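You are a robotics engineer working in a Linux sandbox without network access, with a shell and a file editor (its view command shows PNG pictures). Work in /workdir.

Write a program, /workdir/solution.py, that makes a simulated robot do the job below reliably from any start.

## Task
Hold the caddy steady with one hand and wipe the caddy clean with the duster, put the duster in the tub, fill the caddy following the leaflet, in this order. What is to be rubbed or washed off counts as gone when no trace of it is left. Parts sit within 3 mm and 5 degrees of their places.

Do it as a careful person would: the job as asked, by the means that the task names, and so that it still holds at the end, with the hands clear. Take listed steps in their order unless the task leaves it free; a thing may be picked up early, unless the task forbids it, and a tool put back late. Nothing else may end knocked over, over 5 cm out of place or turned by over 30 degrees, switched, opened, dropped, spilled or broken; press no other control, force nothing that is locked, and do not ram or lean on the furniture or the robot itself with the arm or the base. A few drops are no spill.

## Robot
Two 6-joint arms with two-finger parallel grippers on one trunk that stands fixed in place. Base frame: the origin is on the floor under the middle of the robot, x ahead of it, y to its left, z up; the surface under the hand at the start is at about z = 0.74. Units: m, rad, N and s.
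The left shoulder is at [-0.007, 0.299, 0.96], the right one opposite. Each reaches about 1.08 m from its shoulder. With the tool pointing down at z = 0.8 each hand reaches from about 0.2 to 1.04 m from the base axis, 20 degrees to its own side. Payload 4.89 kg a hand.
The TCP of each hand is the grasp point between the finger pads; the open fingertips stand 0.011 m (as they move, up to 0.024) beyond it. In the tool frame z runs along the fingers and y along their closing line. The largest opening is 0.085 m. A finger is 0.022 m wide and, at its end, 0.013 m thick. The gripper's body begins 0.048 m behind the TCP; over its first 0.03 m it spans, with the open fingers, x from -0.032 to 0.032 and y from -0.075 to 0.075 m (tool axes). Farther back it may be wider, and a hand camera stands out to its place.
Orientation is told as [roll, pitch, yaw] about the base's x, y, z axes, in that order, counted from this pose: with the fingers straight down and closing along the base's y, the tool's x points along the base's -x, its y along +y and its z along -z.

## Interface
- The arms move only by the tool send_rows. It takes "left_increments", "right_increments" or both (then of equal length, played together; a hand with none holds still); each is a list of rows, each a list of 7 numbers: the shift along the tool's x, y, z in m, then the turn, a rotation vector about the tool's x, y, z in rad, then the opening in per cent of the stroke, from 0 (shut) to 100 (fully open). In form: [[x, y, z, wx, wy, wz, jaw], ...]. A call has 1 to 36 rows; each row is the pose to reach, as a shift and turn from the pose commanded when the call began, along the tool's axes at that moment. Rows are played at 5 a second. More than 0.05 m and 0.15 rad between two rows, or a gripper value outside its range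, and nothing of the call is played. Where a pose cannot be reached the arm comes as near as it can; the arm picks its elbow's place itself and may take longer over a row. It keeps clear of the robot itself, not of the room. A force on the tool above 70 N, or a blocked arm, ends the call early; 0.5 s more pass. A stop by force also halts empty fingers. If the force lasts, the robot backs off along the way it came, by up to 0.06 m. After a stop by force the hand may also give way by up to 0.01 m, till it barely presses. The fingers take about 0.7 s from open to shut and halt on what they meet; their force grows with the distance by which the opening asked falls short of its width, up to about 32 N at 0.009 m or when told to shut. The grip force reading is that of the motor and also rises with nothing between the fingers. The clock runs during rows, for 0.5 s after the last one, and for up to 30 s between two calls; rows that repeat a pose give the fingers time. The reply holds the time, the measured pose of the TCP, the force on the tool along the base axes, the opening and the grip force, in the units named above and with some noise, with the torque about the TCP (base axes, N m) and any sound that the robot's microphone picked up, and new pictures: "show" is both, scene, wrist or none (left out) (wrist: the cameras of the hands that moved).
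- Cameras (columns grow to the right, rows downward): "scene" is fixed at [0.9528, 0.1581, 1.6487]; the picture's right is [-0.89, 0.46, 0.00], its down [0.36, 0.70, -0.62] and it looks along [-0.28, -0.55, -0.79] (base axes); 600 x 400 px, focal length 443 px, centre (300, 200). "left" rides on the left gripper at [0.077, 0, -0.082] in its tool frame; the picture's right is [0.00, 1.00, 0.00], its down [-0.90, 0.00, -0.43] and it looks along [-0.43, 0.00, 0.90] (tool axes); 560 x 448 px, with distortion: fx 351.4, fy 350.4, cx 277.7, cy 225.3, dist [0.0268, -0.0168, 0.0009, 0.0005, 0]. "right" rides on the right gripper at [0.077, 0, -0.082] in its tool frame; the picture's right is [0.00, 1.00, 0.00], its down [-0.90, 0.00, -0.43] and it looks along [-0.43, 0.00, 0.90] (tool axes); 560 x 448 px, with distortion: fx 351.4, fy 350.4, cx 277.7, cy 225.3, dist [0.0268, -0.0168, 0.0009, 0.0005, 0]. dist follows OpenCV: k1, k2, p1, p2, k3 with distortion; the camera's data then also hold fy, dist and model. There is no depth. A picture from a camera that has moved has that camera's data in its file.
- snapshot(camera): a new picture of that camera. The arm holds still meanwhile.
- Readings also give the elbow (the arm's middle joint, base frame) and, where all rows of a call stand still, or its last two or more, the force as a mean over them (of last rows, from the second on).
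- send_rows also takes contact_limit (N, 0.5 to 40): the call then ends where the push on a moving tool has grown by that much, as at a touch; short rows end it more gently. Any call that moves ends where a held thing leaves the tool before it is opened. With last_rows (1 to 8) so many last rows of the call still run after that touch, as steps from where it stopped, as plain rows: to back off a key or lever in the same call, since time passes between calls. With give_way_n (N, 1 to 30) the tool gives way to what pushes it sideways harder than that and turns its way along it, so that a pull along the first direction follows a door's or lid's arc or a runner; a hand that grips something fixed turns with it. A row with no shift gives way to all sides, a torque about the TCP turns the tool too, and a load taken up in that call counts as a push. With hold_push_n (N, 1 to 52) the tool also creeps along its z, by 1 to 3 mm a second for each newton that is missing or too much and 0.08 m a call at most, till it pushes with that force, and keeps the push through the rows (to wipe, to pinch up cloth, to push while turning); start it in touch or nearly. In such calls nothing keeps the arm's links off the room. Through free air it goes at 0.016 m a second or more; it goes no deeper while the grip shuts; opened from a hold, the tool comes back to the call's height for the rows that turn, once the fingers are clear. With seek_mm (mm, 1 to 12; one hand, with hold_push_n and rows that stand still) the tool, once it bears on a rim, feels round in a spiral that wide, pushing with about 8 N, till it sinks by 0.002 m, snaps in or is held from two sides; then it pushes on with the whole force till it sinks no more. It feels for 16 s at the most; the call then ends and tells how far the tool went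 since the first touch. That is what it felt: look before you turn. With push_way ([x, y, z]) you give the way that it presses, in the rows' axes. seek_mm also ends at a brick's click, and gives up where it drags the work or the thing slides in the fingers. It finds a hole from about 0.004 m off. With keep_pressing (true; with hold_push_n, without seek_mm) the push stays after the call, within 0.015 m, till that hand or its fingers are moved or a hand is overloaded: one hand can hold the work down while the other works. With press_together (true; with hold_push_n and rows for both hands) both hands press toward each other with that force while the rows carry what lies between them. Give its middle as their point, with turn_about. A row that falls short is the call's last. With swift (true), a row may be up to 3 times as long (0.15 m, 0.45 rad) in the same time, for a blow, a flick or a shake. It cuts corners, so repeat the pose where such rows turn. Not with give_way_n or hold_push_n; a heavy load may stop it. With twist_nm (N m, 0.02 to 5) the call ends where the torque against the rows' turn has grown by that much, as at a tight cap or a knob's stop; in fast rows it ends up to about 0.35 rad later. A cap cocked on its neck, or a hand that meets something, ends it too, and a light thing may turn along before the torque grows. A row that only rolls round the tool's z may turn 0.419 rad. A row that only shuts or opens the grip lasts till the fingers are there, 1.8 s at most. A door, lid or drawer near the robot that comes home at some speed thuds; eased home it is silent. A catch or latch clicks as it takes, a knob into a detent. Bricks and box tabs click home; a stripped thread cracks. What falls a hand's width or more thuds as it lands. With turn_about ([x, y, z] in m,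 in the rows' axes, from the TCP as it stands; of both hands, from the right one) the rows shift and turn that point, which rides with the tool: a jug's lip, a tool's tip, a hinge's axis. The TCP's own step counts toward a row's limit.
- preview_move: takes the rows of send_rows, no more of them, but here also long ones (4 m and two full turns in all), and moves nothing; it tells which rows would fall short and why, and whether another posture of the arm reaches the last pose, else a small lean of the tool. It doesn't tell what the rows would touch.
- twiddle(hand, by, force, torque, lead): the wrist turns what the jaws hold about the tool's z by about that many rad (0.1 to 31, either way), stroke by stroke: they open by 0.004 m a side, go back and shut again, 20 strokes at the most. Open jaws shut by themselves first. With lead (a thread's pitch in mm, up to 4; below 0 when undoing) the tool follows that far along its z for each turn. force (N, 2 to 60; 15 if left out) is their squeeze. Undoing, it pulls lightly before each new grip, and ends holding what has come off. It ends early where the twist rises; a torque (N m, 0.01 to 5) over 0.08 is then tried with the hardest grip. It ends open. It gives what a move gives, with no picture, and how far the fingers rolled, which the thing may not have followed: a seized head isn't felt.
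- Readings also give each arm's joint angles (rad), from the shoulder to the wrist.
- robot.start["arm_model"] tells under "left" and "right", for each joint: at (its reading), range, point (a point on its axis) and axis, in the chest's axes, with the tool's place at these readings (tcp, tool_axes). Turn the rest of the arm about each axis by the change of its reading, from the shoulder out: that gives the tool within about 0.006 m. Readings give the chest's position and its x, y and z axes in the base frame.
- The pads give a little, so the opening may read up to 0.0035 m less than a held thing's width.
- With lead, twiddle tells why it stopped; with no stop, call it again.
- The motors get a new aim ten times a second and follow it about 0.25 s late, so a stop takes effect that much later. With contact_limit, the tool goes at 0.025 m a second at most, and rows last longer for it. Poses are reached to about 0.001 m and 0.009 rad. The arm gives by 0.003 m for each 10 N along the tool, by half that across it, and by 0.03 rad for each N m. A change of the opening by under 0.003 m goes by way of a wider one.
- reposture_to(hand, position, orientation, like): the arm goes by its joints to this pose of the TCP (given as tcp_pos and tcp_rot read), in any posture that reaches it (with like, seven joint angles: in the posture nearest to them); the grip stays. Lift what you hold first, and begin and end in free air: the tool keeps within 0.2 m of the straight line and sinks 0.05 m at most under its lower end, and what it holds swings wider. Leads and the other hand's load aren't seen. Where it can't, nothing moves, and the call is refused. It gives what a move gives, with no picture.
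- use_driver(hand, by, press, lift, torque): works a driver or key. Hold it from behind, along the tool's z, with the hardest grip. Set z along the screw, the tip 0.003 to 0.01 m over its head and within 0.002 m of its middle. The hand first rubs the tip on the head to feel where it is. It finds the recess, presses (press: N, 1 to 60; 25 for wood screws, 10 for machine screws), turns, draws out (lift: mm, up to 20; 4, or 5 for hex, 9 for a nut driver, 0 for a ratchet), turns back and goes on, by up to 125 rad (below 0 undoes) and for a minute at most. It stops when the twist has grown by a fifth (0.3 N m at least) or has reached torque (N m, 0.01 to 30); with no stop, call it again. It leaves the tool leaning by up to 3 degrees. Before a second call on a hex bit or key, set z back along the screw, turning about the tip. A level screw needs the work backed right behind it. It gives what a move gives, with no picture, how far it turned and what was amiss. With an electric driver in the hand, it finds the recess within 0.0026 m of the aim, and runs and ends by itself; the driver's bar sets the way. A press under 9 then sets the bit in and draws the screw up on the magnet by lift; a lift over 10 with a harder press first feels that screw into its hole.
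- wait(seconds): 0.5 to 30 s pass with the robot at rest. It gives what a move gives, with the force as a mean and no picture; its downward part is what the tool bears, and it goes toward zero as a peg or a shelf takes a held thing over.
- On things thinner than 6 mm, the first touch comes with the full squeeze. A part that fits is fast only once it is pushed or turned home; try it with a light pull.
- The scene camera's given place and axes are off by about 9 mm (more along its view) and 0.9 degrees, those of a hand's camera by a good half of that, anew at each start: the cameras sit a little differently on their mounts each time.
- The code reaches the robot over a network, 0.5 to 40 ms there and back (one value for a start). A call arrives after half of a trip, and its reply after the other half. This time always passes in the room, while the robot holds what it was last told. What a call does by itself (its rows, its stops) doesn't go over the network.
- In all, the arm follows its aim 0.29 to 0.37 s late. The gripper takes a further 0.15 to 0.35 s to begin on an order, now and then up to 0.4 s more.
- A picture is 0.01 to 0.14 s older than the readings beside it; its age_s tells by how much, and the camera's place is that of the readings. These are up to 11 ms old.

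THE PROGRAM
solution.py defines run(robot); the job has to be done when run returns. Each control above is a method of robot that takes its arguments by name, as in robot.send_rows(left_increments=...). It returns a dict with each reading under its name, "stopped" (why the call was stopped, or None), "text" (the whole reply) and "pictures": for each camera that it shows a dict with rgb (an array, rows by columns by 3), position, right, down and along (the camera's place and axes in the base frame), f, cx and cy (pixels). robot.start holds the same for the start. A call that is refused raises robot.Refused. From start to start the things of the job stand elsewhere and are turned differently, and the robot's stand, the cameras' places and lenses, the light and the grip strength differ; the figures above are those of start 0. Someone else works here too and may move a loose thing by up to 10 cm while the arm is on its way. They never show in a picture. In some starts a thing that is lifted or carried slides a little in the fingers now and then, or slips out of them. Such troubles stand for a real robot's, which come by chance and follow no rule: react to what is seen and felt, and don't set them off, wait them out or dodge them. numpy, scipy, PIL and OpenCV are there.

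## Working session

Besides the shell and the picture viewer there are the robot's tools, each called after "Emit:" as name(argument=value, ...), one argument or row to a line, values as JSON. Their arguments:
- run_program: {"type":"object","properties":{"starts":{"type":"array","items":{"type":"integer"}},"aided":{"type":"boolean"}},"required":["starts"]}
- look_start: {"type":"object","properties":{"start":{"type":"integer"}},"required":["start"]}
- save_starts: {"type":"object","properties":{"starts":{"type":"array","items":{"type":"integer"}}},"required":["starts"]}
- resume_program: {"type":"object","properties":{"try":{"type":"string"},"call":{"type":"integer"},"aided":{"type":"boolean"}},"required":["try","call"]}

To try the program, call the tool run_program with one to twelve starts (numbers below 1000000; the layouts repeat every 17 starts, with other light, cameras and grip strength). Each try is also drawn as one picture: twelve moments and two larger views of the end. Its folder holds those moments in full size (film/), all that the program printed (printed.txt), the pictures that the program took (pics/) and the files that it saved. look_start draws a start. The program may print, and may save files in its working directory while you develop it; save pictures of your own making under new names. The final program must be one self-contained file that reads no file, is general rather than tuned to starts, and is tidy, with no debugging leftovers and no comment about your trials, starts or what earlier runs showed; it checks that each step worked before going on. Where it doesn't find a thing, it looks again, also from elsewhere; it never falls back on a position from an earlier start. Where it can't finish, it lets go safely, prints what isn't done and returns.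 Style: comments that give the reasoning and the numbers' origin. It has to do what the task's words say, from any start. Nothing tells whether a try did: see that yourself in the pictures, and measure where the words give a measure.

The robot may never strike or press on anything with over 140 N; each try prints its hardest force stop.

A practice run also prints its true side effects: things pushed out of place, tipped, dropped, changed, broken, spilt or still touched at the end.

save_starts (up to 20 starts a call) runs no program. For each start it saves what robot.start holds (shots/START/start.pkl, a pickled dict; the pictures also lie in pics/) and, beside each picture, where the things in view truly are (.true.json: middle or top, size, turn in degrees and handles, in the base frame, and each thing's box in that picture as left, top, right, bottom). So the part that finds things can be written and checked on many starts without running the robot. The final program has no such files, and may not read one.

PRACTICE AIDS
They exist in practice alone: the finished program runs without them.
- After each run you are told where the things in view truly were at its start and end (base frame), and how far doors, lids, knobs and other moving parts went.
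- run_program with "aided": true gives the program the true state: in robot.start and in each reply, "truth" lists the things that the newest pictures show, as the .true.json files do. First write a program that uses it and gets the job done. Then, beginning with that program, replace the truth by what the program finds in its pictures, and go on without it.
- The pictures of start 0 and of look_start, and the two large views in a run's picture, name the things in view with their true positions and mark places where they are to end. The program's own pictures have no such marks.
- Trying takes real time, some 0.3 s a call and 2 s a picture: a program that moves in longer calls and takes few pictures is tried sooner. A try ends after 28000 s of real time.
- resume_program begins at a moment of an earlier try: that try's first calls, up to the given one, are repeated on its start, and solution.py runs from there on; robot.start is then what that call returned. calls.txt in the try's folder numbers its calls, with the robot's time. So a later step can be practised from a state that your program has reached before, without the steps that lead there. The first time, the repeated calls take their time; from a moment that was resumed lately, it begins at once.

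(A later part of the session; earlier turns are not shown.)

```bash
cd /workdir; sed -n 1,420p p3_job.py
```

```text
# ------------------------------------------------------------------- looking

SURE = 0.6      # a fit's worth from which a close view counts as showing the thing
MOVED = 0.14    # a thing may be moved by 10 cm, and a first sighting be 4 cm off
PATIENCE = 1800     # seconds, three times what the job takes, after which it is given up


class Part(Thing):
    """A thing that goes into the caddy, gripped `depth` deep across one of its `axes`."""

    def __init__(self, name, shape, x, y, z=CADDY_FLOOR, yaw=0.0, axes=(1,), depth=0.016):
        super().__init__(name, shape)
        self.goal = upright(x, y, z, yaw)       # its place in the caddy's frame
        self.entry = RIM - z                    # so high over it, it is level with the rim
        self.axes, self.depth = axes, depth
        self.twins = [pose(), upright(0, 0, 0, np.pi)]      # turns that leave it the same
        if shape is DIVIDER:
            self.twins += [shape.upturned @ twin for twin in self.twins]
        self.misses = []                        # tool poses at which taking it failed
        self.nudges = 0                         # how often it was pushed about in the caddy

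    def occupies(self, point):
        """Whether a point lies within 12 mm of the part's outline, and not on its top."""
        local = apply(inverse(self.pose), point)
        return ((np.abs(local) < self.shape.size / 2 + 0.012)[:2].all()
                and local[2] < self.shape.height - 0.005)


class Room:
    """What is known of the things, and the ways to look for them."""

    def __init__(self, robot):
        self.robot, self.readings = robot, dict(robot.start)
        self.arms = [Arm(robot, name, self.readings) for name in ('left', 'right')]
        self.caddy, self.tub = Thing('caddy', CADDY), Thing('tub', TUB)
        self.duster = Thing('duster', DUSTER)
        # A divider is best gripped by its edges: so the hand can lean towards its stand.
        self.dividers = [Part('divider', DIVIDER, POCKET_X, y, yaw=np.pi / 2, axes=(1, 0, 2))
                         for y in (-SLOT_Y, SLOT_Y)]
        self.pack = Part('tissue pack', PACK, REAR_X, 0, axes=(0,))
        # The lid is a 9 mm plate on a 6 mm plug, half of which is in when the fingers meet the rim.
        self.lid = Part('lid', LID, REAR_X, 0, RIM - 0.006, axes=(0,), depth=0.011)
        self.pots = [Part(colour + ' pot', Pot(colour), POCKET_X, y, depth=0.015)
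                     for colour, y in (('purple', -POCKET_Y), ('orange', 0), ('green', POCKET_Y))]
        self.parts = [*self.dividers, self.pack, self.lid, *self.pots]
        self.shelf = None       # where the pack stood at first, turned like the trays
        self.lay = None         # where the duster lay at first: a free spot of the table

    def other(self, arm):
        return self.arms[arm is self.arms[0]]

    def nearest(self, point):
        """The arm nearest to a point, a free one if there is any."""
        return min(self.arms, key=lambda arm: (bool(arm.load), length(point - arm.shoulder)))

    def carrier(self):
        return next((arm for arm in self.arms if arm.load), None)

    def use(self, arm):
        """Clear the way for an arm, and let it pass over a fallen part that sticks up."""
        held = [each.load for each in self.arms]
        arm.ceiling = self.other(arm).ceiling = max([ALOFT] + [
            apply(frame, thing.shape.corners)[:, 2].max() + 0.023
            for thing, frame, _ in self.bodies() if thing not in held])
        if not self.other(arm).load:
            self.other(arm).park()
        return arm

    def bodies(self):
        held = {arm.load: arm.tool @ arm.hold for arm in self.arms if arm.load}
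        standing = {thing: thing.pose for thing in (self.caddy, self.tub, *self.parts)
                    if thing.pose is not None}
        return [(thing, frame, thing.shape.boxes) for thing, frame in {**standing, **held}.items()]

    def view(self, arm=None):
        """A new picture from an arm's camera, or else from the scene camera."""
        if self.readings['t'] > PATIENCE:
            raise Setback('there is no time left')
        name = arm.name if arm else 'scene'
        self.readings.update(self.robot.snapshot(camera=name))
        hands = [(None, each.tool, hand_boxes(each.width)[:6 if each is arm else None])
                 for each in self.arms]
        return View(self.readings['pictures'][name], arm and arm.mount, self.bodies() + hands)

    def note(self, thing, frame, rough=False):
        """Record a thing's pose; what is in the caddy moves with it."""
        if rough:
            frame = upright(*frame[:2, 3], TABLE + thing.shape.foot, yaw_of(frame))
        if thing is self.caddy:
            for part in self.parts:
                if part.inside:
                    part.pose = frame @ inverse(thing.pose) @ part.pose
        thing.pose = frame

    def sightings(self, view, thing, middle, radius, least):
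        """Fits of an upright thing in a view, the best first."""
        count = 2 + 2 * (thing in self.dividers)
        fits = detect(view, thing, TABLE + thing.shape.foot, middle, radius, count)
        if thing in self.pots and self.lid.inside:      # it may have dropped onto the lid
            top = apply(self.lid.pose, UP * LID.height)
            fits += detect(view, thing, top[2], top, LID.size[1] / 2, 1)
        if thing in self.parts:
            # Where less than half of a part shows, a fallen one can pass for an upright one.
            others = [part for part in self.parts if part is not thing and part.pose is not None]
            fits = [fit for fit in fits if fit.share > 0.45
                    and not any(part.occupies(fit.pose[:3, 3]) for part in others)]
        return sorted((fit for fit in fits if fit.worth >= least and fit.spread < 0.008),
                      key=lambda fit: -fit.worth)

    def stayed(self, view, thing):
        """Refine a well-known pose from a view that shows some of the thing, in any light."""
        fit = Fit([view], thing, thing.pose, (0.002, 0.002, 0, 0, 0, 0.02), reach=6,
                  any_ground=True)
        stayed = not view.rough and fit.support >= 0.65 and apart(fit.pose, thing.pose) < 0.004
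        if stayed:
            self.note(thing, fit.pose)
        return stayed

    def recognise(self, view, thing, middle=None):
        """Update a standing thing from a close view; tells whether the view shows it."""
        if thing.pose is not None and thing.pose[2, 2] < 0.99:
            # Of a fallen part, one view only tells well how far it has rolled or slid.
            fit = Fit([view], thing, thing.pose, (0.003, 0.003, 0.002) + (0.03,) * 3, reach=6,
                      any_ground=True)
            shift = apply(fit.pose - thing.pose, thing.shape.middle) * (1, 1, 0)
            if fit.support >= SURE and length(shift) < 0.007:
                thing.pose = shifted(thing.pose, shift)
                return True
        elif thing.pose is not None:
            fit = measure(view, thing, thing.pose)
            clear = fit.worth >= SURE and fit.spread < 0.005
            if clear:
                self.note(thing, fit.pose, view.rough)
            # Shadows can reverse the edges of the grey caddy, and dim those of a dark pot.
            if (thing is self.caddy or not clear) and fit.colour > 0.4 and self.stayed(view, thing):
                return True
            if clear:
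                return True
        middle, radius = (thing.pose[:3, 3], MOVED) if middle is None else (middle, 0.28)
        for fit in self.sightings(view, thing, middle, radius, SURE)[:1]:
            self.note(thing, fit.pose, view.rough)
            return True
        return False

    def look_from(self, arm, tool):
        try:
            self.use(arm).travel(arm.aloft(tool), STROKE)
        except Setback:
            if self.readings['stopped']:    # falling short only gives another viewpoint
                raise
        return self.view(arm)

    def look_at(self, point, distance=0.27, spin=0.0):
        arm = self.nearest(point)
        return self.look_from(arm, arm.viewpoint(point, distance, spin))

    def overviews(self, near):
        """Ever wider views, each with the middle and radius of the region to search."""
        if near is not None:
            near = np.append(near[:2], TABLE)
            for spin in (0.0, 1.2, -1.2):
                yield self.look_at(near, 0.40, spin), near, 0.28
        free = [arm for arm in self.arms if not arm.load]
        for arm in free:
            arm.park()
        yield self.view(), np.array([0.7, 0.0, TABLE]), 0.8
        for arm in free:
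            for azimuth in (-0.6, 0.0, 0.6):
                point = arm.shoulder * (1, 1, 0) + turn(UP * azimuth) @ (0.75, 0, TABLE)
                yield self.look_from(arm, arm.viewpoint(point, 0.50)), point, 0.45

    def confirm(self, thing, guess):
        """Look from close by where a thing is thought to be, and follow it if it lies aside."""
        before = thing.pose
        self.note(thing, guess, rough=guess is not before)
        for _ in range(3):
            guess, top = thing.pose, apply(thing.pose, UP * thing.shape.height)
            if not self.recognise(self.look_at(top), thing):
                break
            if apart(thing.pose, guess) < 0.04:
                return True
        thing.pose = before
        return False

    def study(self, part, point):
        """Look from three sides at what may be a fallen part; tells whether it is."""
        views = [self.look_at(point, 0.30, spin) for spin in (0.0, 1.5, -1.5)]
        fit = any_attitude(views, part, point)
        if fit is None or fit.support < 0.7:
            return False
        part.pose = fit.pose
        return True

    def locate(self, thing, near=None):
        """Measure a thing, looking for it as widely as it takes."""
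        if thing.pose is not None:
            if self.confirm(thing, thing.pose):
                return
            near = thing.pose[:3, 3]
        studied = []
        for view, middle, radius in self.overviews(near):
            for fit in self.sightings(view, thing, middle, radius, 0.4)[:2]:
                if self.confirm(thing, fit.pose):
                    return
            for point in likely_spots(view, thing, middle, radius) if thing in self.parts else []:
                # A pot may roll for a while, so a spot gets a second chance.
                if sum(length(point - each) < 0.04 for each in studied) < 2:
                    studied.append(point)
                    if self.study(thing, point):
                        return
        raise Setback(f'the {thing.name} was not found')

    def calibrate(self, arm):
        """Fit the camera's mount, and the caddy with it, to views from four sides."""
        views, seeds = [], []
        # Aiming beside the middle tells a roll of the camera from a turn of the caddy.
        for spin, lean, y in ((0, 0.25, 0.045), (1.5, -0.1, 0),
                              (-1.5, -0.1, 0), (0, -0.35, -0.045)):
            top = apply(self.caddy.pose, (0, y, RIM))
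            view = self.look_from(arm, arm.viewpoint(top, 0.25, spin, lean))
            # The mount may be 7 mm off, so each view first gets a pose of its own.
            for fit in self.sightings(view, self.caddy, top, MOVED, 0.5)[:1]:
                views.append(view)
                seeds.append(fit.pose)
        fit = len(views) >= 3 and Fit(
            views, self.caddy, self.caddy.pose, (0.02, 0.02, 0, 0, 0, 0.2), reach=4,
            mount_slack=(0.005,) * 3 + (0.01,) * 3, seeds=seeds)
        if not fit or fit.support < 0.55:
            raise Setback(f'the {arm.name} camera could not be calibrated')
        arm.mount = fit.mount
        self.note(self.caddy, fit.pose)

    def survey(self):
        """Sight the large things with the scene camera, and calibrate the hands' cameras."""
        view = self.view()
        for thing in (self.caddy, self.tub, self.pack, self.lid):
            if thing.pose is None:
                for fit in self.sightings(view, thing, (0.7, 0.0), 0.8, 0.5)[:1]:
                    self.note(thing, fit.pose, rough=True)
        self.locate(self.caddy)
        first = self.nearest(self.caddy.pose[:3, 3])
        for arm in (first, self.other(first)):
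            if arm.mount is None:
                self.calibrate(arm)

    def survey_parts(self):
        """Find the lid and the pots from over the pack, and the dividers from over the pots."""
        self.locate(self.pack)
        middle = self.pack.pose[:3, 3]
        for parts, distance in (([self.lid, *self.pots], 0.36), (self.dividers, 0.27)):
            view = self.look_at(middle, distance)
            for part in [part for part in parts if not self.recognise(view, part, middle)]:
                self.locate(part, middle)
            middle = np.mean([apply(pot.pose, UP * 0.07) for pot in self.pots], axis=0)
        # The right divider goes into the right slot, which the right arm can reach.
        self.dividers[0].pose, self.dividers[1].pose = sorted(
            (divider.pose for divider in self.dividers), key=lambda frame: bearing(frame[:3, 3]))
        yaws = [yaw_of(part.pose) for part in (*self.dividers, self.pack, self.lid)]
        self.shelf = upright(*self.pack.pose[:3, 3], np.median(yaws))

    def clearance(self, tool, width, gripped=None):
        """The least distance from the hand at a pose to the table and the things."""
        hand = hand_boxes(width)
        points = apply(tool, lattice(hand, 4))
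        gaps = [points[:, 2].min() - TABLE]
        for thing, frame, boxes in self.bodies():
            if thing is not gripped and apart(frame, tool) < 0.4:
                gaps += [gap(points, frame, boxes),
                         gap(apply(frame, thing.shape.points), tool, hand)]
        return min(gaps)


# -------------------------------------------------------------------- wiping

def cloth_map(view, middle, radius, z):
    """A level grid of points 3 mm apart, and which of them show the duster.

    The trays are nearly as blue, but have only half the table's brightness.
    """
    grid = level_grid(middle, radius, z, 0.003)
    flat, seen = view.flatten(view.colour('blue') * (view.rgb.mean(2) > 0.55 * view.grey), grid)
    cloth = ((flat > 0.5) & seen).astype(np.uint8)
    for operation in (cv2.MORPH_CLOSE, cv2.MORPH_OPEN):
        cloth = cv2.morphologyEx(cloth, operation, np.ones((3, 3), np.uint8))
    return grid, cloth


def cloth_points(view, middle, radius):
    """Points of the table well inside the duster's outline, if it shows, from its middle out."""
    grid, cloth = cloth_map(view, middle, radius, TABLE + 0.01)
    depth = 0.003 * cv2.distanceTransform(np.pad(cloth, 1), cv2.DIST_L2, 5)[1:-1, 1:-1]
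    if depth.max() < 0.018:
        return []
    _, labels = cv2.connectedComponents((depth > 0.7 * depth.max()).astype(np.uint8))
    middle = grid[labels == labels.flat[depth.argmax()]].mean(0)
    inner = (depth > 0.009) & (np.linalg.norm(grid - middle, axis=2) < 0.08)
    points = sorted(grid[::4, ::4][inner[::4, ::4]], key=lambda point: length(point - middle))
    return [point - UP * 0.01 for point in (middle, *points)]


def specks(view, caddy):
    """Dark spots on the caddy's front wall, a row (y, z) each."""
    step = 0.0005
    y, z = np.meshgrid(np.arange(-0.104, 0.104, step), np.arange(0.003, RIM - 0.003, step))
    grid = apply(caddy.pose, np.dstack([np.full_like(y, FRONT_WALL), y, z]))
    flat = cv2.GaussianBlur(view.flatten(np.log(view.rgb.mean(2) + 8), grid)[0], (0, 0), 2.5)
    # The lesser curvature of the brightness: high at a spot, zero along a shadow's edge.
    yy, zz, yz = (cv2.Sobel(flat, cv2.CV_32F, *order) / 4 for order in ((2, 0), (0, 2), (1, 1)))
    depth = 25 * ((yy + zz) / 2 - np.hypot((yy - zz) / 2, yz))
    logo = cv2.dilate(view.flatten(view.colour('green'), grid)[0], np.ones((17, 17))) > 0.5
    found = (depth > 0.04) & (depth == cv2.dilate(depth, np.ones((9, 9))))
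    found &= ~logo & (z > 0.008) & (z < RIM - 0.007)
    return np.c_[y[found], z[found]]


class Wiping:
    """Wipes the caddy with one hand while the other holds it, and stows the duster."""
    OPENING = 0.06      # gathers a fold about 10 mm thick

    def __init__(self, room):
        self.room, self.caddy, self.duster = room, room.caddy, room.duster
        self.overhangs = 0      # how often a corner of the duster was seen over the tub's rim

    def find(self):
        """Points at which to pinch the duster, as measured from straight above."""
        room, duster = self.room, self.duster
        if duster.pose is None:
            views = chain([(room.view(), (0.7, 0.0), 0.8)], room.overviews(self.caddy.pose[:3, 3]))
        else:
            views = room.overviews(duster.pose[:3, 3])
        for view, middle, radius in views:
            for point in cloth_points(view, middle, radius)[:1]:
                points = cloth_points(room.look_at(point, 0.33), point, 0.2)
                if points:
                    duster.pose = pose(points[0])
                    return points
        raise Setback('the duster was not found')

    def pinch_pose(self, arm, points):
        """The first pose at one of the points that keeps the open hand off the things around."""
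        ways = sorted(product(np.arange(0, 0.8, 0.08), (0, 0.5, -0.5, 1, -1, 1.5, -1.5)),
                      key=lambda way: way[0] + abs(way[1]))
        for point, (lean, swerve) in product(points, ways):
            axes = attitude(bearing(point - arm.shoulder) + swerve, lean)
            tool = tips_at(point, axes, self.OPENING)
            if arm.reaches(shifted(tool, UP * 0.08), 0.005) and all(
                    self.room.clearance(shifted(tool, UP * rise), self.OPENING) > 0.003
                    for rise in (0.012, 0.05)):
                return tool
        raise Setback(f'the {arm.name} hand cannot get at the duster')

    def pinch(self, arm, points):
        """Press the open fingers onto the duster, gather a fold and lift it."""
        for _ in range(3):      # follow it if it was moved while the hand was on its way
            tool, aimed = self.pinch_pose(arm, points), points[0]
            self.room.use(arm).travel(arm.aloft(tool @ pose((0, 0, -0.15))), self.OPENING)
            points = cloth_points(self.room.view(arm), aimed, 0.2)
            if not points:
                raise Setback('the duster is not where it was')
            if length(points[0] - aimed) < 0.035:
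                break
        arm.travel(shifted(tool, UP * 0.07))
        if not arm.feel(shifted(tool, -UP * 0.004), 3, 0.004):
            raise Setback('the duster does not lie on the table')
        arm.press([arm.aim] * 4, 5, -UP)
        arm.press([arm.aim] * 8, 5, -UP, opening=0)
        arm.load, arm.hold, arm.span = self.duster, pose(UP * fingertip(0)), 0.0
        arm.move(arm.aloft(arm.aim), step=0.02)

    def put_down(self, arm, tool, shifts=()):
        """Lower the duster, slowly, so that it piles up, and draw it about by level shifts."""
        arm.travel(arm.aloft(tool))
        arm.move(arm.within_reach(shifted(tool, UP * 0.08)), step=0.02)
        arm.feel(tool, 5, 0.005)
        tool = arm.aim
        for shift in shifts:
            arm.feel(arm.within_reach(shifted(tool, shift)), 3, 0.005)
        self.duster.pose = pose((*apply(arm.tool, arm.hold[:3, 3])[:2], TABLE))
        arm.release(0.05, 0.07)

    def put_back(self, arm):
        self.put_down(arm, arm.leaning(self.room.lay + UP * 0.035, 0))

    def inspect(self, arm):
        """The specks on the front wall, seen from 0.2 m and 40 degrees above."""
        for _ in range(3):
            middle = apply(self.caddy.pose, (FRONT_WALL, 0, RIM / 2))
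            axes = attitude(yaw_of(self.caddy.pose) - 0.2 * arm.side, 0.42)
            view, before = self.room.look_from(arm, camera_on(middle, 0.21, axes)), self.caddy.pose
            if not self.room.recognise(view, self.caddy):
                self.room.locate(self.caddy)
            elif apart(self.caddy.pose, before) < 0.015:
                return specks(view, self.caddy)
        raise Setback("the caddy's wall could not be seen")

    @contextmanager
    def holding(self, arm):
        """Grip the middle wall between two slots, leaning away from the wiping hand."""
        def grip():
            for y, lean in product((0, POCKET_Y * arm.side), (0.45, 0.55, 0.65, 0.75)):
                point = (MIDDLE_WALL, y - arm.side * 0.012 * np.tan(lean), RIM - 0.027)
                tool = self.caddy.pose @ tips_at(point, attitude(-arm.side * np.pi / 2, lean), 0)
                if arm.reaches(tool) and arm.reaches(tool @ pose((0, 0, -0.085))):
                    return tool
            raise Setback(f'the {arm.name} hand cannot reach the caddy')

        planned = grip()
        arm.travel(planned @ pose((0, 0, -0.085)), 0.03)
        seen = self.room.recognise(self.room.view(arm), self.caddy)
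        if not seen or apart(grip(), planned) > 0.015:
            raise Setback('the caddy is not where it was')
        arm.move(grip() @ pose((0, 0, -0.045)))
        try:
            if not arm.feel(grip(), 5, 0.005):
                arm.grip(0)
            if not 0.0015 < arm.width < 0.008:      # the wall is 5 mm thick
                raise Setback("the fingers missed the caddy's wall")
            yield
```

```bash
cd /workdir; sed -n 420,890p p3_job.py
```

```text
            yield
        finally:
            arm.grip(0.03)
            arm.move(arm.aim @ pose((0, 0, -0.06)), step=0.015)

    def rub(self, arm, spots):
        """Wipe to and fro over the spots with 4 N, in lanes from the top down and up again."""
        spots = np.vstack([spots, (-0.05, 0.03), (0.05, 0.06)])
        ends = np.clip((spots[:, 0].min() - 0.02, spots[:, 0].max() + 0.02), -0.1, 0.1)
        # The cloth is squeezed down the wall, so it also wipes 3 cm under the fingertips.
        lanes = np.linspace(spots[:, 1].max(), max(0.028, spots[:, 1].min()), 3)
        frame, axes = self.caddy.pose, attitude(0.0, 0.8)

        def tool(x, y, z):
            return frame @ tips_at(np.array([x, y, z]), axes, 0)

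        y, far = ends[::-arm.side]
        arm.travel(tool(FRONT_WALL - 0.07, y, lanes[0] + 0.03))
        # The gathered cloth flattens to about 2 cm.
        arm.move(tool(FRONT_WALL - 0.028, y, lanes[0]), step=0.01)
        arm.press([arm.aim] * 6, 4, frame[:3, 0])
        for z in (*lanes, *lanes[::-1]):
            x = apply(inverse(frame) @ arm.aim, UP * fingertip(0))[0]
            arm.press([tool(x, y, z), tool(x, far, z)], 4, frame[:3, 0], step=0.015)
            y, far = far, y
        arm.move(tool(FRONT_WALL - 0.07, y, lanes[0] + 0.03), step=0.02)

    def wipe(self):
        room, wiper = self.room, self.room.carrier()
        if not wiper:
            room.locate(room.tub)
            points = self.find()
            room.lay = points[0] if room.lay is None else room.lay
            # The hand on the duster's side of the caddy wipes, so that the arms do not cross.
            wiper = room.arms[int(apply(inverse(self.caddy.pose), room.lay)[1] < 0)]
            self.pinch(wiper, points)
        holder = room.other(wiper)
        wiper.travel(wiper.aloft(wiper.leaning(room.lay, 0)))
        spots = self.inspect(holder)
        for _ in range(4):
            with self.holding(holder):
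                try:
                    self.rub(wiper, spots)
                finally:
                    wiper.travel(wiper.aloft(wiper.leaning(room.lay, 0)))
            spots = self.inspect(holder)
            if not len(spots):
                return
        raise Setback(f'{len(spots)} specks are left on the caddy')

    def over_tub(self, arm):
        """The fingertips 1 cm under the tub's rim, with the duster's fold along the tub."""
        tub = self.room.tub.pose
        return arm.leaning(apply(tub, UP * (TUB.height - 0.01)), 0, yaw_of(tub))

    def stowed(self):
        """Whether the duster lies in the tub with no more than 3 square cm over the rim."""
        room, tub = self.room, self.room.tub
        room.locate(tub)
        top = apply(tub.pose, UP * TUB.height)
        grid, cloth = cloth_map(room.look_at(top), top, 0.2, top[2])
        points = np.abs(apply(inverse(tub.pose), grid[cloth > 0]))
        within = (points[:, :2] < TUB.size[:2] / 2 + 0.002).all(1)
        inside, outside = np.array([within.sum(), (~within).sum()]) * 0.3 ** 2      # square cm
        if inside > 40 and 3 <= outside < 0.2 * inside:
            self.overhangs += 1
            if self.overhangs > 3:      # no reason to leave the caddy empty
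                print("A corner of the duster stays over the tub's rim.")
                return True
        return inside > 40 and outside < 3

    def stow(self):
        room, arm = self.room, self.room.carrier()
        try:
            if arm:
                self.over_tub(arm)
        except Setback:     # out of this hand's reach, so it is left for the other
            self.put_back(arm)
        if not room.carrier():
            if self.stowed():
                return
            arm = room.nearest(room.tub.pose[:3, 3])
            self.pinch(arm, self.find())
        tool, before = self.over_tub(arm), room.tub.pose
        # From beside the tub, the camera sees both its ends past the duster.
        room.use(arm).travel(arm.aloft(shifted(tool, UP * 0.2 - 0.12 * before[:3, 0])))
        room.recognise(room.view(arm), room.tub)
        if apart(room.tub.pose, before) > 0.01:
            raise Setback('the tub is not where it was')
        # Drawing it to either end and side of the tub pulls its corners in over the rim.
        self.put_down(arm, tool, np.array([(0.02, 0.05, 0), (-0.02, 0.05, 0), (-0.02, -0.05, 0),
                                           (0.02, -0.05, 0), (0, 0, 0)]) @ before[:3, :3].T)
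        if not self.stowed():
            raise Setback('the duster is not wholly in the tub')


# ------------------------------------------------------------------- filling

Grip = namedtuple('Grip', 'cost frame tool width')  # the part's pose, and the tool's in its frame
Plan = namedtuple('Plan', 'part arm grip place')


def lean_of(tool):
    return np.arccos(np.clip(-tool[2, 2], -1, 1))


def lowest_tip(tool, width):
    return apply(tool, lattice(hand_boxes(width)[:2], 2))[:, 2].min()


class Filling:
    """Takes the parts and puts them into the caddy."""
    SPARE = 0.014       # the fingers come down this much wider than the part
    MOST_LEAN = 0.86    # 49 degrees each way are enough to stand up a part that lies

    def __init__(self, room):
        self.room, self.caddy = room, room.caddy
        self.current = None

    def grips(self, part, start):
        """The ways to grip a part at a pose, leaning about the fingers' closing line.

        The pads are aimed at a point near a face or in the middle, with the tips 8 mm beyond it.
        """
        shape, frames = part.shape, [start]
        spreads = np.maximum(shape.size / 2 + 0.008 - part.depth, 0)
        if shape.is_round:      # a standing pot is best gripped along its row, a lying one level
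            top, row = start[:3, 2], self.caddy.pose if part.inside else self.room.shelf
            across = unit(np.cross(top, row[:3, 0] if top[2] > 0.9 else UP))
            yaws = (0, 30, -30, 60, -60, 90) if top[2] > 0.7 else (0, 15, -15, 30, -30)
            frames = [pose(start[:3, 3], np.c_[np.cross(across, top), across, top])
                      @ upright(0, 0, 0, yaw) for yaw in np.radians(yaws)]
            spreads *= UP
        ground = apply(start, shape.corners)[:, 2].min()
        for frame, axis in product(frames, part.axes):
            up, closing, width = frame[2, :3], np.eye(3)[axis], shape.size[axis]
            if abs(up[axis]) > 0.6:
                continue
            points = product(*[np.unique(spread * np.linspace(-1, 1, 5 if spread > 0.05 else 3))
                               for spread in spreads * (1 - closing)])
            for point, lean, sense, beyond in product(
                    points, np.radians(range(-48, 49, 3)), (1, -1), (0.008, 0.004)):
                z = turn(closing * lean) @ unit(closing * up[axis] - up)
                tool = tips_at(shape.middle + point + beyond * z,
                               np.c_[np.cross(sense * closing, z), sense * closing, z], width)
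                if lean_of(frame @ tool) > self.MOST_LEAN or z @ point > 0.002:
                    continue
                rise = max(0, ground + 0.0005 - lowest_tip(frame @ tool, width))
                lever = length(point[:2]) + length(np.cross(point, up))
                cost = (lean_of(frame @ tool) / 2 + 4 * lever + 0.3 * (beyond < 0.008)
                        + 0.5 * (frame is not frames[0]) + part.axes.index(axis)
                        + 2 * sum(np.abs(frame @ tool - miss).max() < 0.2
                                  and apart(frame @ tool, miss) < 0.02 for miss in part.misses))
                yield Grip(cost, frame, shifted(tool, up * rise), width)

    def rests(self, part):
        """Poses, each with a cost, in which to lay a part aside for a better grip.

        The pack's place is free, or else the pack's top is, and both hands reach it. A pot
        or divider is laid with its top towards the robot, so that a leaning hand can take it.
        """
        room, pack = self.room, self.room.pack
        taken = part is not pack and not pack.inside
        ground = pack.pose @ pose(UP * PACK.height) if taken else room.shelf
        if part not in room.dividers:
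            yield 0, ground
        if part not in (pack, room.lid):
            for yaw, side in product(np.radians(range(-120, 121, 30)),
                                     [0] if part.shape.is_round else [0, 1]):
                axes = Rotation.from_euler('zyz', (side * np.pi / 2, -np.pi / 2, yaw)).as_matrix()
                lying = pose((0 if taken else -0.03, 0, part.shape.size[side] / 2), axes)
                yield 0.5 + abs(yaw) + side, ground @ lying @ pose(-part.shape.middle)

    def plan(self, part, frame, places=None):
        """The best way, if there is one, to carry a part from a pose to its place in the caddy.

        With `places`, pairs of a cost and a pose, it is carried to one of those instead.
        The hand leans as little as the arm's reach and the things around allow.
        """
        room, options, clearances, final = self.room, [], {}, places is None
        places = [(0, self.caddy.pose @ part.goal)] if final else places
        grips = [(arm, grip) for grip in self.grips(part, frame) for arm in room.arms
                 if arm.reaches(shifted(grip.frame @ grip.tool, UP * 0.02), 0.002)
                 and arm.reaches(grip.frame @ grip.tool @ pose((0, 0, -0.055)), -0.003)]
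        for (arm, grip), (cost, place), twin in product(grips, places, part.twins):
            start, end = grip.frame @ grip.tool, place @ twin @ grip.tool
            if lean_of(end) > self.MOST_LEAN:
                continue
            # The fingers stay over the rim, so a part falls the last of the way.
            floor = TABLE + RIM if final else place[2, 3] - 0.03
            fall = max(0, floor - lowest_tip(end, grip.width))
            above = shifted(end, UP * (part.entry + 0.015 if final else 0.03))
            # On its way up the part may be drawn in by 2 cm without meeting its neighbours.
            lifted = shifted(start, UP * (ALOFT - frame[2, 3]))
            if (fall < 0.035 and arm.reaches(above, 0.005)
                    and arm.posture(lifted)[0] < arm.STRETCH + 0.015):
                spins = arm.posture(start)[1], arm.posture(above)[1]
                cost += (grip.cost + lean_of(end) / 2 + 15 * fall
                         + 0.05 * (abs(spins[1] - spins[0]) + abs(spins[0]))
                         + 0.5 * (length(turn_of(inverse(start) @ end)) > 2.2))
                options.append((cost, Plan(part, arm, grip, place @ twin)))

        def clearance(grip):
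            if id(grip) not in clearances:
                opening = min(STROKE, grip.width + self.SPARE)
                own = gap(part.shape.points, grip.tool, hand_boxes(grip.width)[6:])
                clearances[id(grip)] = min([own] + [
                    room.clearance(grip.frame @ grip.tool @ pose((0, 0, -back)), opening, part)
                    for back in (0, 0.025, 0.055) if own > 0])
            return clearances[id(grip)]

        options.sort(key=lambda option: option[0])
        return next((plan for least, (_, plan) in product((0.003, 0.0008), options)
                     if clearance(plan.grip) >= least), None)

    def detours(self, part):
        """Plans to lay a part aside, or else to move a pot in its way to where the duster lay."""
        room = self.room
        # A rest from which the part cannot go straight on into the caddy is the last choice.
        yield self.plan(part, part.pose, [(cost + 5 * (not self.plan(part, rest)), rest)
                                          for cost, rest in self.rests(part)])
        for pot in sorted(room.pots, key=lambda pot: apart(pot.pose, part.pose)):
            if pot is not part and not pot.inside and apart(pot.pose, part.pose) < 0.12:
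                room.locate(pot)
                place = upright(*room.lay, yaw_of(room.shelf)) @ pose((0, pot.goal[1, 3], 0))
                yield self.plan(pot, pot.pose, [(0, place)])

    def way_out(self, part):
        """The nearest pose to which a part can be dragged to get the fingers round it.

        A pot is drawn along its axis, or it would roll from under the fingertips. Nothing
        is drawn towards the table's front edge, or any closer to a thing that it is near.
        """
        room, start = self.room, part.pose
        others = [(frame, boxes) for thing, frame, boxes in room.bodies() if thing is not part]

        def gaps(shift):
            points = apply(start, part.shape.points) + shift
            return np.array([gap(points, frame, boxes) for frame, boxes in others])

        count = 2 if part.shape.is_round else 8
        for distance, k in product((0.03, 0.06, 0.09), range(count)):
            angle = bearing(start[:3, 2]) + 2 * np.pi * k / count
            shift = turn(UP * angle) @ (distance, 0, 0)
            if shift @ room.shelf[:3, 0] > -0.3 * distance and all(
                    (gaps(shift * share) > np.minimum(gaps(0) - 0.004, 0.005)).all()
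                    for share in (0.25, 0.5, 0.75, 1)):
                if self.plan(part, shifted(start, shift), list(self.rests(part))):
                    return shifted(start, shift)
        raise Setback(f'no hand can take the {part.name} where it is')

    def take(self, part, arm, grip):
        """Grip a part and lift it."""
        room, opening = self.room, min(STROKE, grip.width + self.SPARE)
        part.pose = grip.frame
        part.misses.append(grip.frame @ grip.tool)      # till the part is in the hand
        room.use(arm).travel(grip.frame @ grip.tool @ pose((0, 0, -0.055)), opening)
        if not room.recognise(room.view(arm), part) or apart(part.pose, grip.frame) > 0.015:
            raise Setback(f'the {part.name} is not where it was')
        if part.shape.is_round and part.pose[2, 2] > 0.9:
            part.pose = pose(part.pose[:3, 3], grip.frame[:3, :3])
        tool = part.pose @ grip.tool
        arm.move(tool @ pose((0, 0, -0.035)))
        touched = arm.feel(tool, 5, 0.004)
        if not touched:
            arm.grip(0)
        if touched or not -0.005 < arm.width - grip.width < 0.002:     # the pads give 3.5 mm
            arm.release(opening, 0.04)
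            raise Setback(f'the fingers missed the {part.name}')
        part.misses.pop()
        # The fingers have centred the part between them and turned it square to their pads.
        offset = (inverse(arm.tool) @ part.pose - inverse(grip.tool))[:3, 3]
        arm.load, arm.hold = part, shifted(inverse(grip.tool), offset * (1, 0, 1))
        arm.span, part.inside = grip.width, False
        arm.move(shifted(arm.aim, UP * 0.02), step=0.007)

    def sight(self, arm):
        """Measure the part in the hand; tells whether the caddy shows under it as expected."""
        part, view, pads = arm.load, self.room.view(arm), pose(UP * 0.012)

        def fit(x, z, swing):
            # Between the pads the part can slide and swing, but hardly turn any other way.
            slide = pads @ pose((x, 0, z), turn((0, swing, 0))) @ inverse(pads)
            return Fit([view], part, arm.tool @ slide @ arm.hold,
                       (0.005, 0.001, 0.005, 0, 0.08, 0.01), arm.tool @ pads, any_ground=True)

        best = fit(0, 0, 0)
        if best.support < 0.75:
            slides = product((-0.007, 0, 0.007), (0, 0.006, 0.012), np.arange(-3, 4) * 0.12)
            best = max([best, *starmap(fit, slides)], key=lambda each: each.support)
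        if best.support < SURE:
            raise Setback(f'the {part.name} does not show in the hand')
        arm.hold = inverse(arm.tool) @ best.pose
        view.bodies = self.room.bodies() + view.bodies[-2:]
        return self.room.stayed(view, self.caddy)

    def seek_caddy(self, arm):
        """Look past the load, from either side, for a caddy that does not show under it."""
        start = arm.aloft(arm.aim)
        for side in (0.11, -0.11):
            arm.travel(arm.within_reach(shifted(start @ pose((0, side, 0)), UP * 0.07)))
            if self.room.recognise(self.room.view(arm), self.caddy):
                return
        raise Setback('the caddy is not where it was')

    def insert(self, arm, goal):
        """Put the held part at its goal, a pose in the caddy's frame."""
        part, entry = arm.load, arm.load.entry

        def tool(height, offset=(0, 0)):
            return self.caddy.pose @ shifted(goal, (*offset, height)) @ inverse(arm.hold)

        def height():
            return (inverse(self.caddy.pose) @ arm.tool @ arm.hold - goal)[2, 3]

        self.room.use(arm).travel(arm.aloft(tool(entry)))
        if not self.sight(arm):
            self.seek_caddy(arm)
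        if not arm.reaches(tool(entry + 0.012), -0.003):
            raise Setback(f'the {arm.name} hand cannot reach the caddy')
        arm.travel(arm.aloft(tool(entry)))
        if arm.feel(tool(entry + 0.012), 4, 0.005):
            raise Setback(f'something is in the way of the {part.name}')
        arm.move(arm.aim, arm.aim)
        self.sight(arm)
        # The fingers are outside the walls, so they must stay over the rim.
        lowest = max(0.0, TABLE + RIM + 0.001 - lowest_tip(tool(0), arm.width))
        first = max(entry - 0.009, lowest)
        # A divider has 1 mm of play to either side; if a part lands on the rim, try beside it.
        for offset in 0.001 * np.array([(0, 0), (1, 0), (-1, 0), (0, 1), (0, -1), (2, 0), (-2, 0),
                                        (3.5, 0), (-3.5, 0), (5, 0), (-5, 0)]):
            arm.move(*[tool(entry + 0.003, offset)] * 2, step=0.005)
            arm.true_up(tool(entry + 0.003, offset))
            if not arm.feel(tool(first, offset), 3, 0.002) or height() < entry - 0.0045:
                break
        else:
            raise Setback(f'the {part.name} does not go in')
        if first > lowest:
            arm.feel(tool(lowest + 0.001), 8, 0.004)
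        if part is self.room.pack or part.shape.is_round:   # nothing guides these
            arm.true_up(tool(lowest))
        part.inside, part.pose = True, self.caddy.pose @ part.goal
        arm.release(arm.span + 0.007, 0.03)

    def set_down(self, arm, place):
        """Lower the held part till it rests at a pose, and let go."""
        part, tool = arm.load, place @ inverse(arm.hold)
        self.room.use(arm).travel(arm.aloft(tool))
        arm.feel(shifted(tool, -UP * 0.001), 4, 0.005)
        part.pose = place
        arm.release(min(STROKE, arm.span + self.SPARE), 0.03)

    def put_back(self, arm):
        self.set_down(arm, arm.load.pose)

    def drag(self, part, goal):
        """Press the shut fingertips on a part's top and draw it to a pose."""
        room, shift = self.room, (goal - part.pose)[:3, 3] * (1, 1, 0)
        points = apply(part.pose, part.shape.points)
        top = points[points[:, 2] > points[:, 2].max() - 0.012]
        top = np.append(top[:, :2].mean(0), top[:, 2].max())
        arm = room.use(room.nearest(top))
        tool = max((arm.leaning(top, 0, yaw_of(self.caddy.pose) + yaw) for yaw in (0, np.pi / 2)),
                   key=lambda tool: min(room.clearance(tool, 0, part), 0.004))
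        arm.travel(shifted(tool, UP * 0.02), 0)
        if arm.feel(shifted(tool, -UP * 0.015), 3):
            arm.press([arm.aim] * 4, 4, -UP)
            arm.press([shifted(arm.aim, shift)] * 4, 4, -UP, step=0.001 + length(shift) / 25)
            part.pose = goal
        arm.move(shifted(arm.aim, UP * 0.03), step=0.01)

    def carry(self, part):
        """Take a part to its place, or else see to it that it can be taken better."""
        if plan := self.plan(part, part.pose):
            self.take(part, plan.arm, plan.grip)
            self.insert(plan.arm, inverse(self.caddy.pose) @ plan.place)
        elif plan := next(filter(None, self.detours(part)), None):
            self.take(plan.part, plan.arm, plan.grip)
            self.set_down(plan.arm, plan.place)
        else:
            self.drag(part, self.way_out(part))

    def examine(self, part):
        """Measure a part in the caddy; tells whether it sits within 2 mm and 3 degrees."""
        room, top = self.room, apply(part.pose, UP * part.shape.height)
        if part in room.dividers:
            # It can only stick too high in its slots, which shows from 40 degrees to its side.
            arm = room.nearest(top)
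            axes = attitude(yaw_of(self.caddy.pose) - arm.side * np.pi / 2, 0.25)
            view = room.look_from(arm, camera_on(top, 0.22, axes))
            slack, shifts = (0, 0, 0.005, 0, 0, 0), np.outer((0, 6, 12, 18), UP)
        else:
            view, slack = room.look_at(top, 0.2), (0.004, 0.004, 0, 0, 0, 0.03)
            shifts = np.array([(0, 0, 0), (3, 0, 0), (-3, 0, 0), (0, 4, 0), (0, -4, 0)])
        if not room.recognise(view, self.caddy):
            room.locate(self.caddy)
            raise Setback('the caddy was moved')
        goal = self.caddy.pose @ part.goal
        fit = max((Fit([view], part, shifted(goal, 0.001 * shift), slack, any_ground=True)
                   for shift in shifts), key=lambda each: each.worth)
        error = inverse(goal) @ fit.pose
        if fit.worth < SURE:
            part.inside = False
            raise Setback(f'the {part.name} does not show in its place')
        part.pose = fit.pose
        return length(error[:2, 3]) < 0.002 and error[2, 3] < 0.003 and abs(yaw_of(error)) < 0.05

    def fill(self, part):
        room, arm = self.room, self.room.carrier()
        if arm:
            self.put_back(arm)
        if self.current is part:    # after a setback nothing is taken for granted
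            room.locate(self.caddy)
        self.current = part
        for _ in range(6):
            if not part.inside:
                room.locate(part)
                # It may have fallen into its place.
                errors = inverse(self.caddy.pose @ part.goal) @ part.pose @ part.twins
                part.inside = any(error[2, 2] > 0.998 and length(error[:3, 3] * (1, 1, 3)) < 0.013
                                  for error in errors)
            if part.inside and self.examine(part):
                return
            if not part.inside or part.shape.is_round:
                self.carry(part)
            elif part.nudges < 4:   # more would only move the caddy
                part.nudges += 1
                self.drag(part, self.caddy.pose @ part.goal)
        raise Setback(f'the {part.name} does not sit in its place')


# ------------------------------------------------------------------- the job

def attempt(step):
    for _ in range(6):
        try:
            step()
            return True
        except Setback as setback:
            print('Setback:', setback)
    return False


def job(room, wiping, filling):
    """The steps in their order, each with its name."""
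    steps = [('find the caddy', room.survey), ('wipe the caddy', wiping.wipe),
             ('put the duster in the tub', wiping.stow), ('find the parts', room.survey_parts)]
    steps += [(f'put in the {part.name}', partial(filling.fill, part)) for part in room.parts]
    # A step that finds its work done only checks it; this goes for all that still shows.
    steps += [(f'check the {part.name}', partial(filling.fill, part))
              for part in (room.lid, *room.pots)]
    return steps + [('check the duster', wiping.stow)]


def run(robot):
    room = Room(robot)
    wiping, filling = Wiping(room), Filling(room)

    def leave():
        """Put back what a hand still holds, and draw both hands clear."""
        arm = room.carrier()
        if arm:
            (wiping if arm.load is room.duster else filling).put_back(arm)
        for arm in room.arms:
            arm.park()

    steps = job(room, wiping, filling)
    while steps and attempt(steps[0][1]):
        del steps[0]
    undone = [name for name, _ in steps] + ([] if attempt(leave) else ['draw the hands clear'])
    print('Not done: ' + ', '.join(undone) if undone else 'Done.')
```

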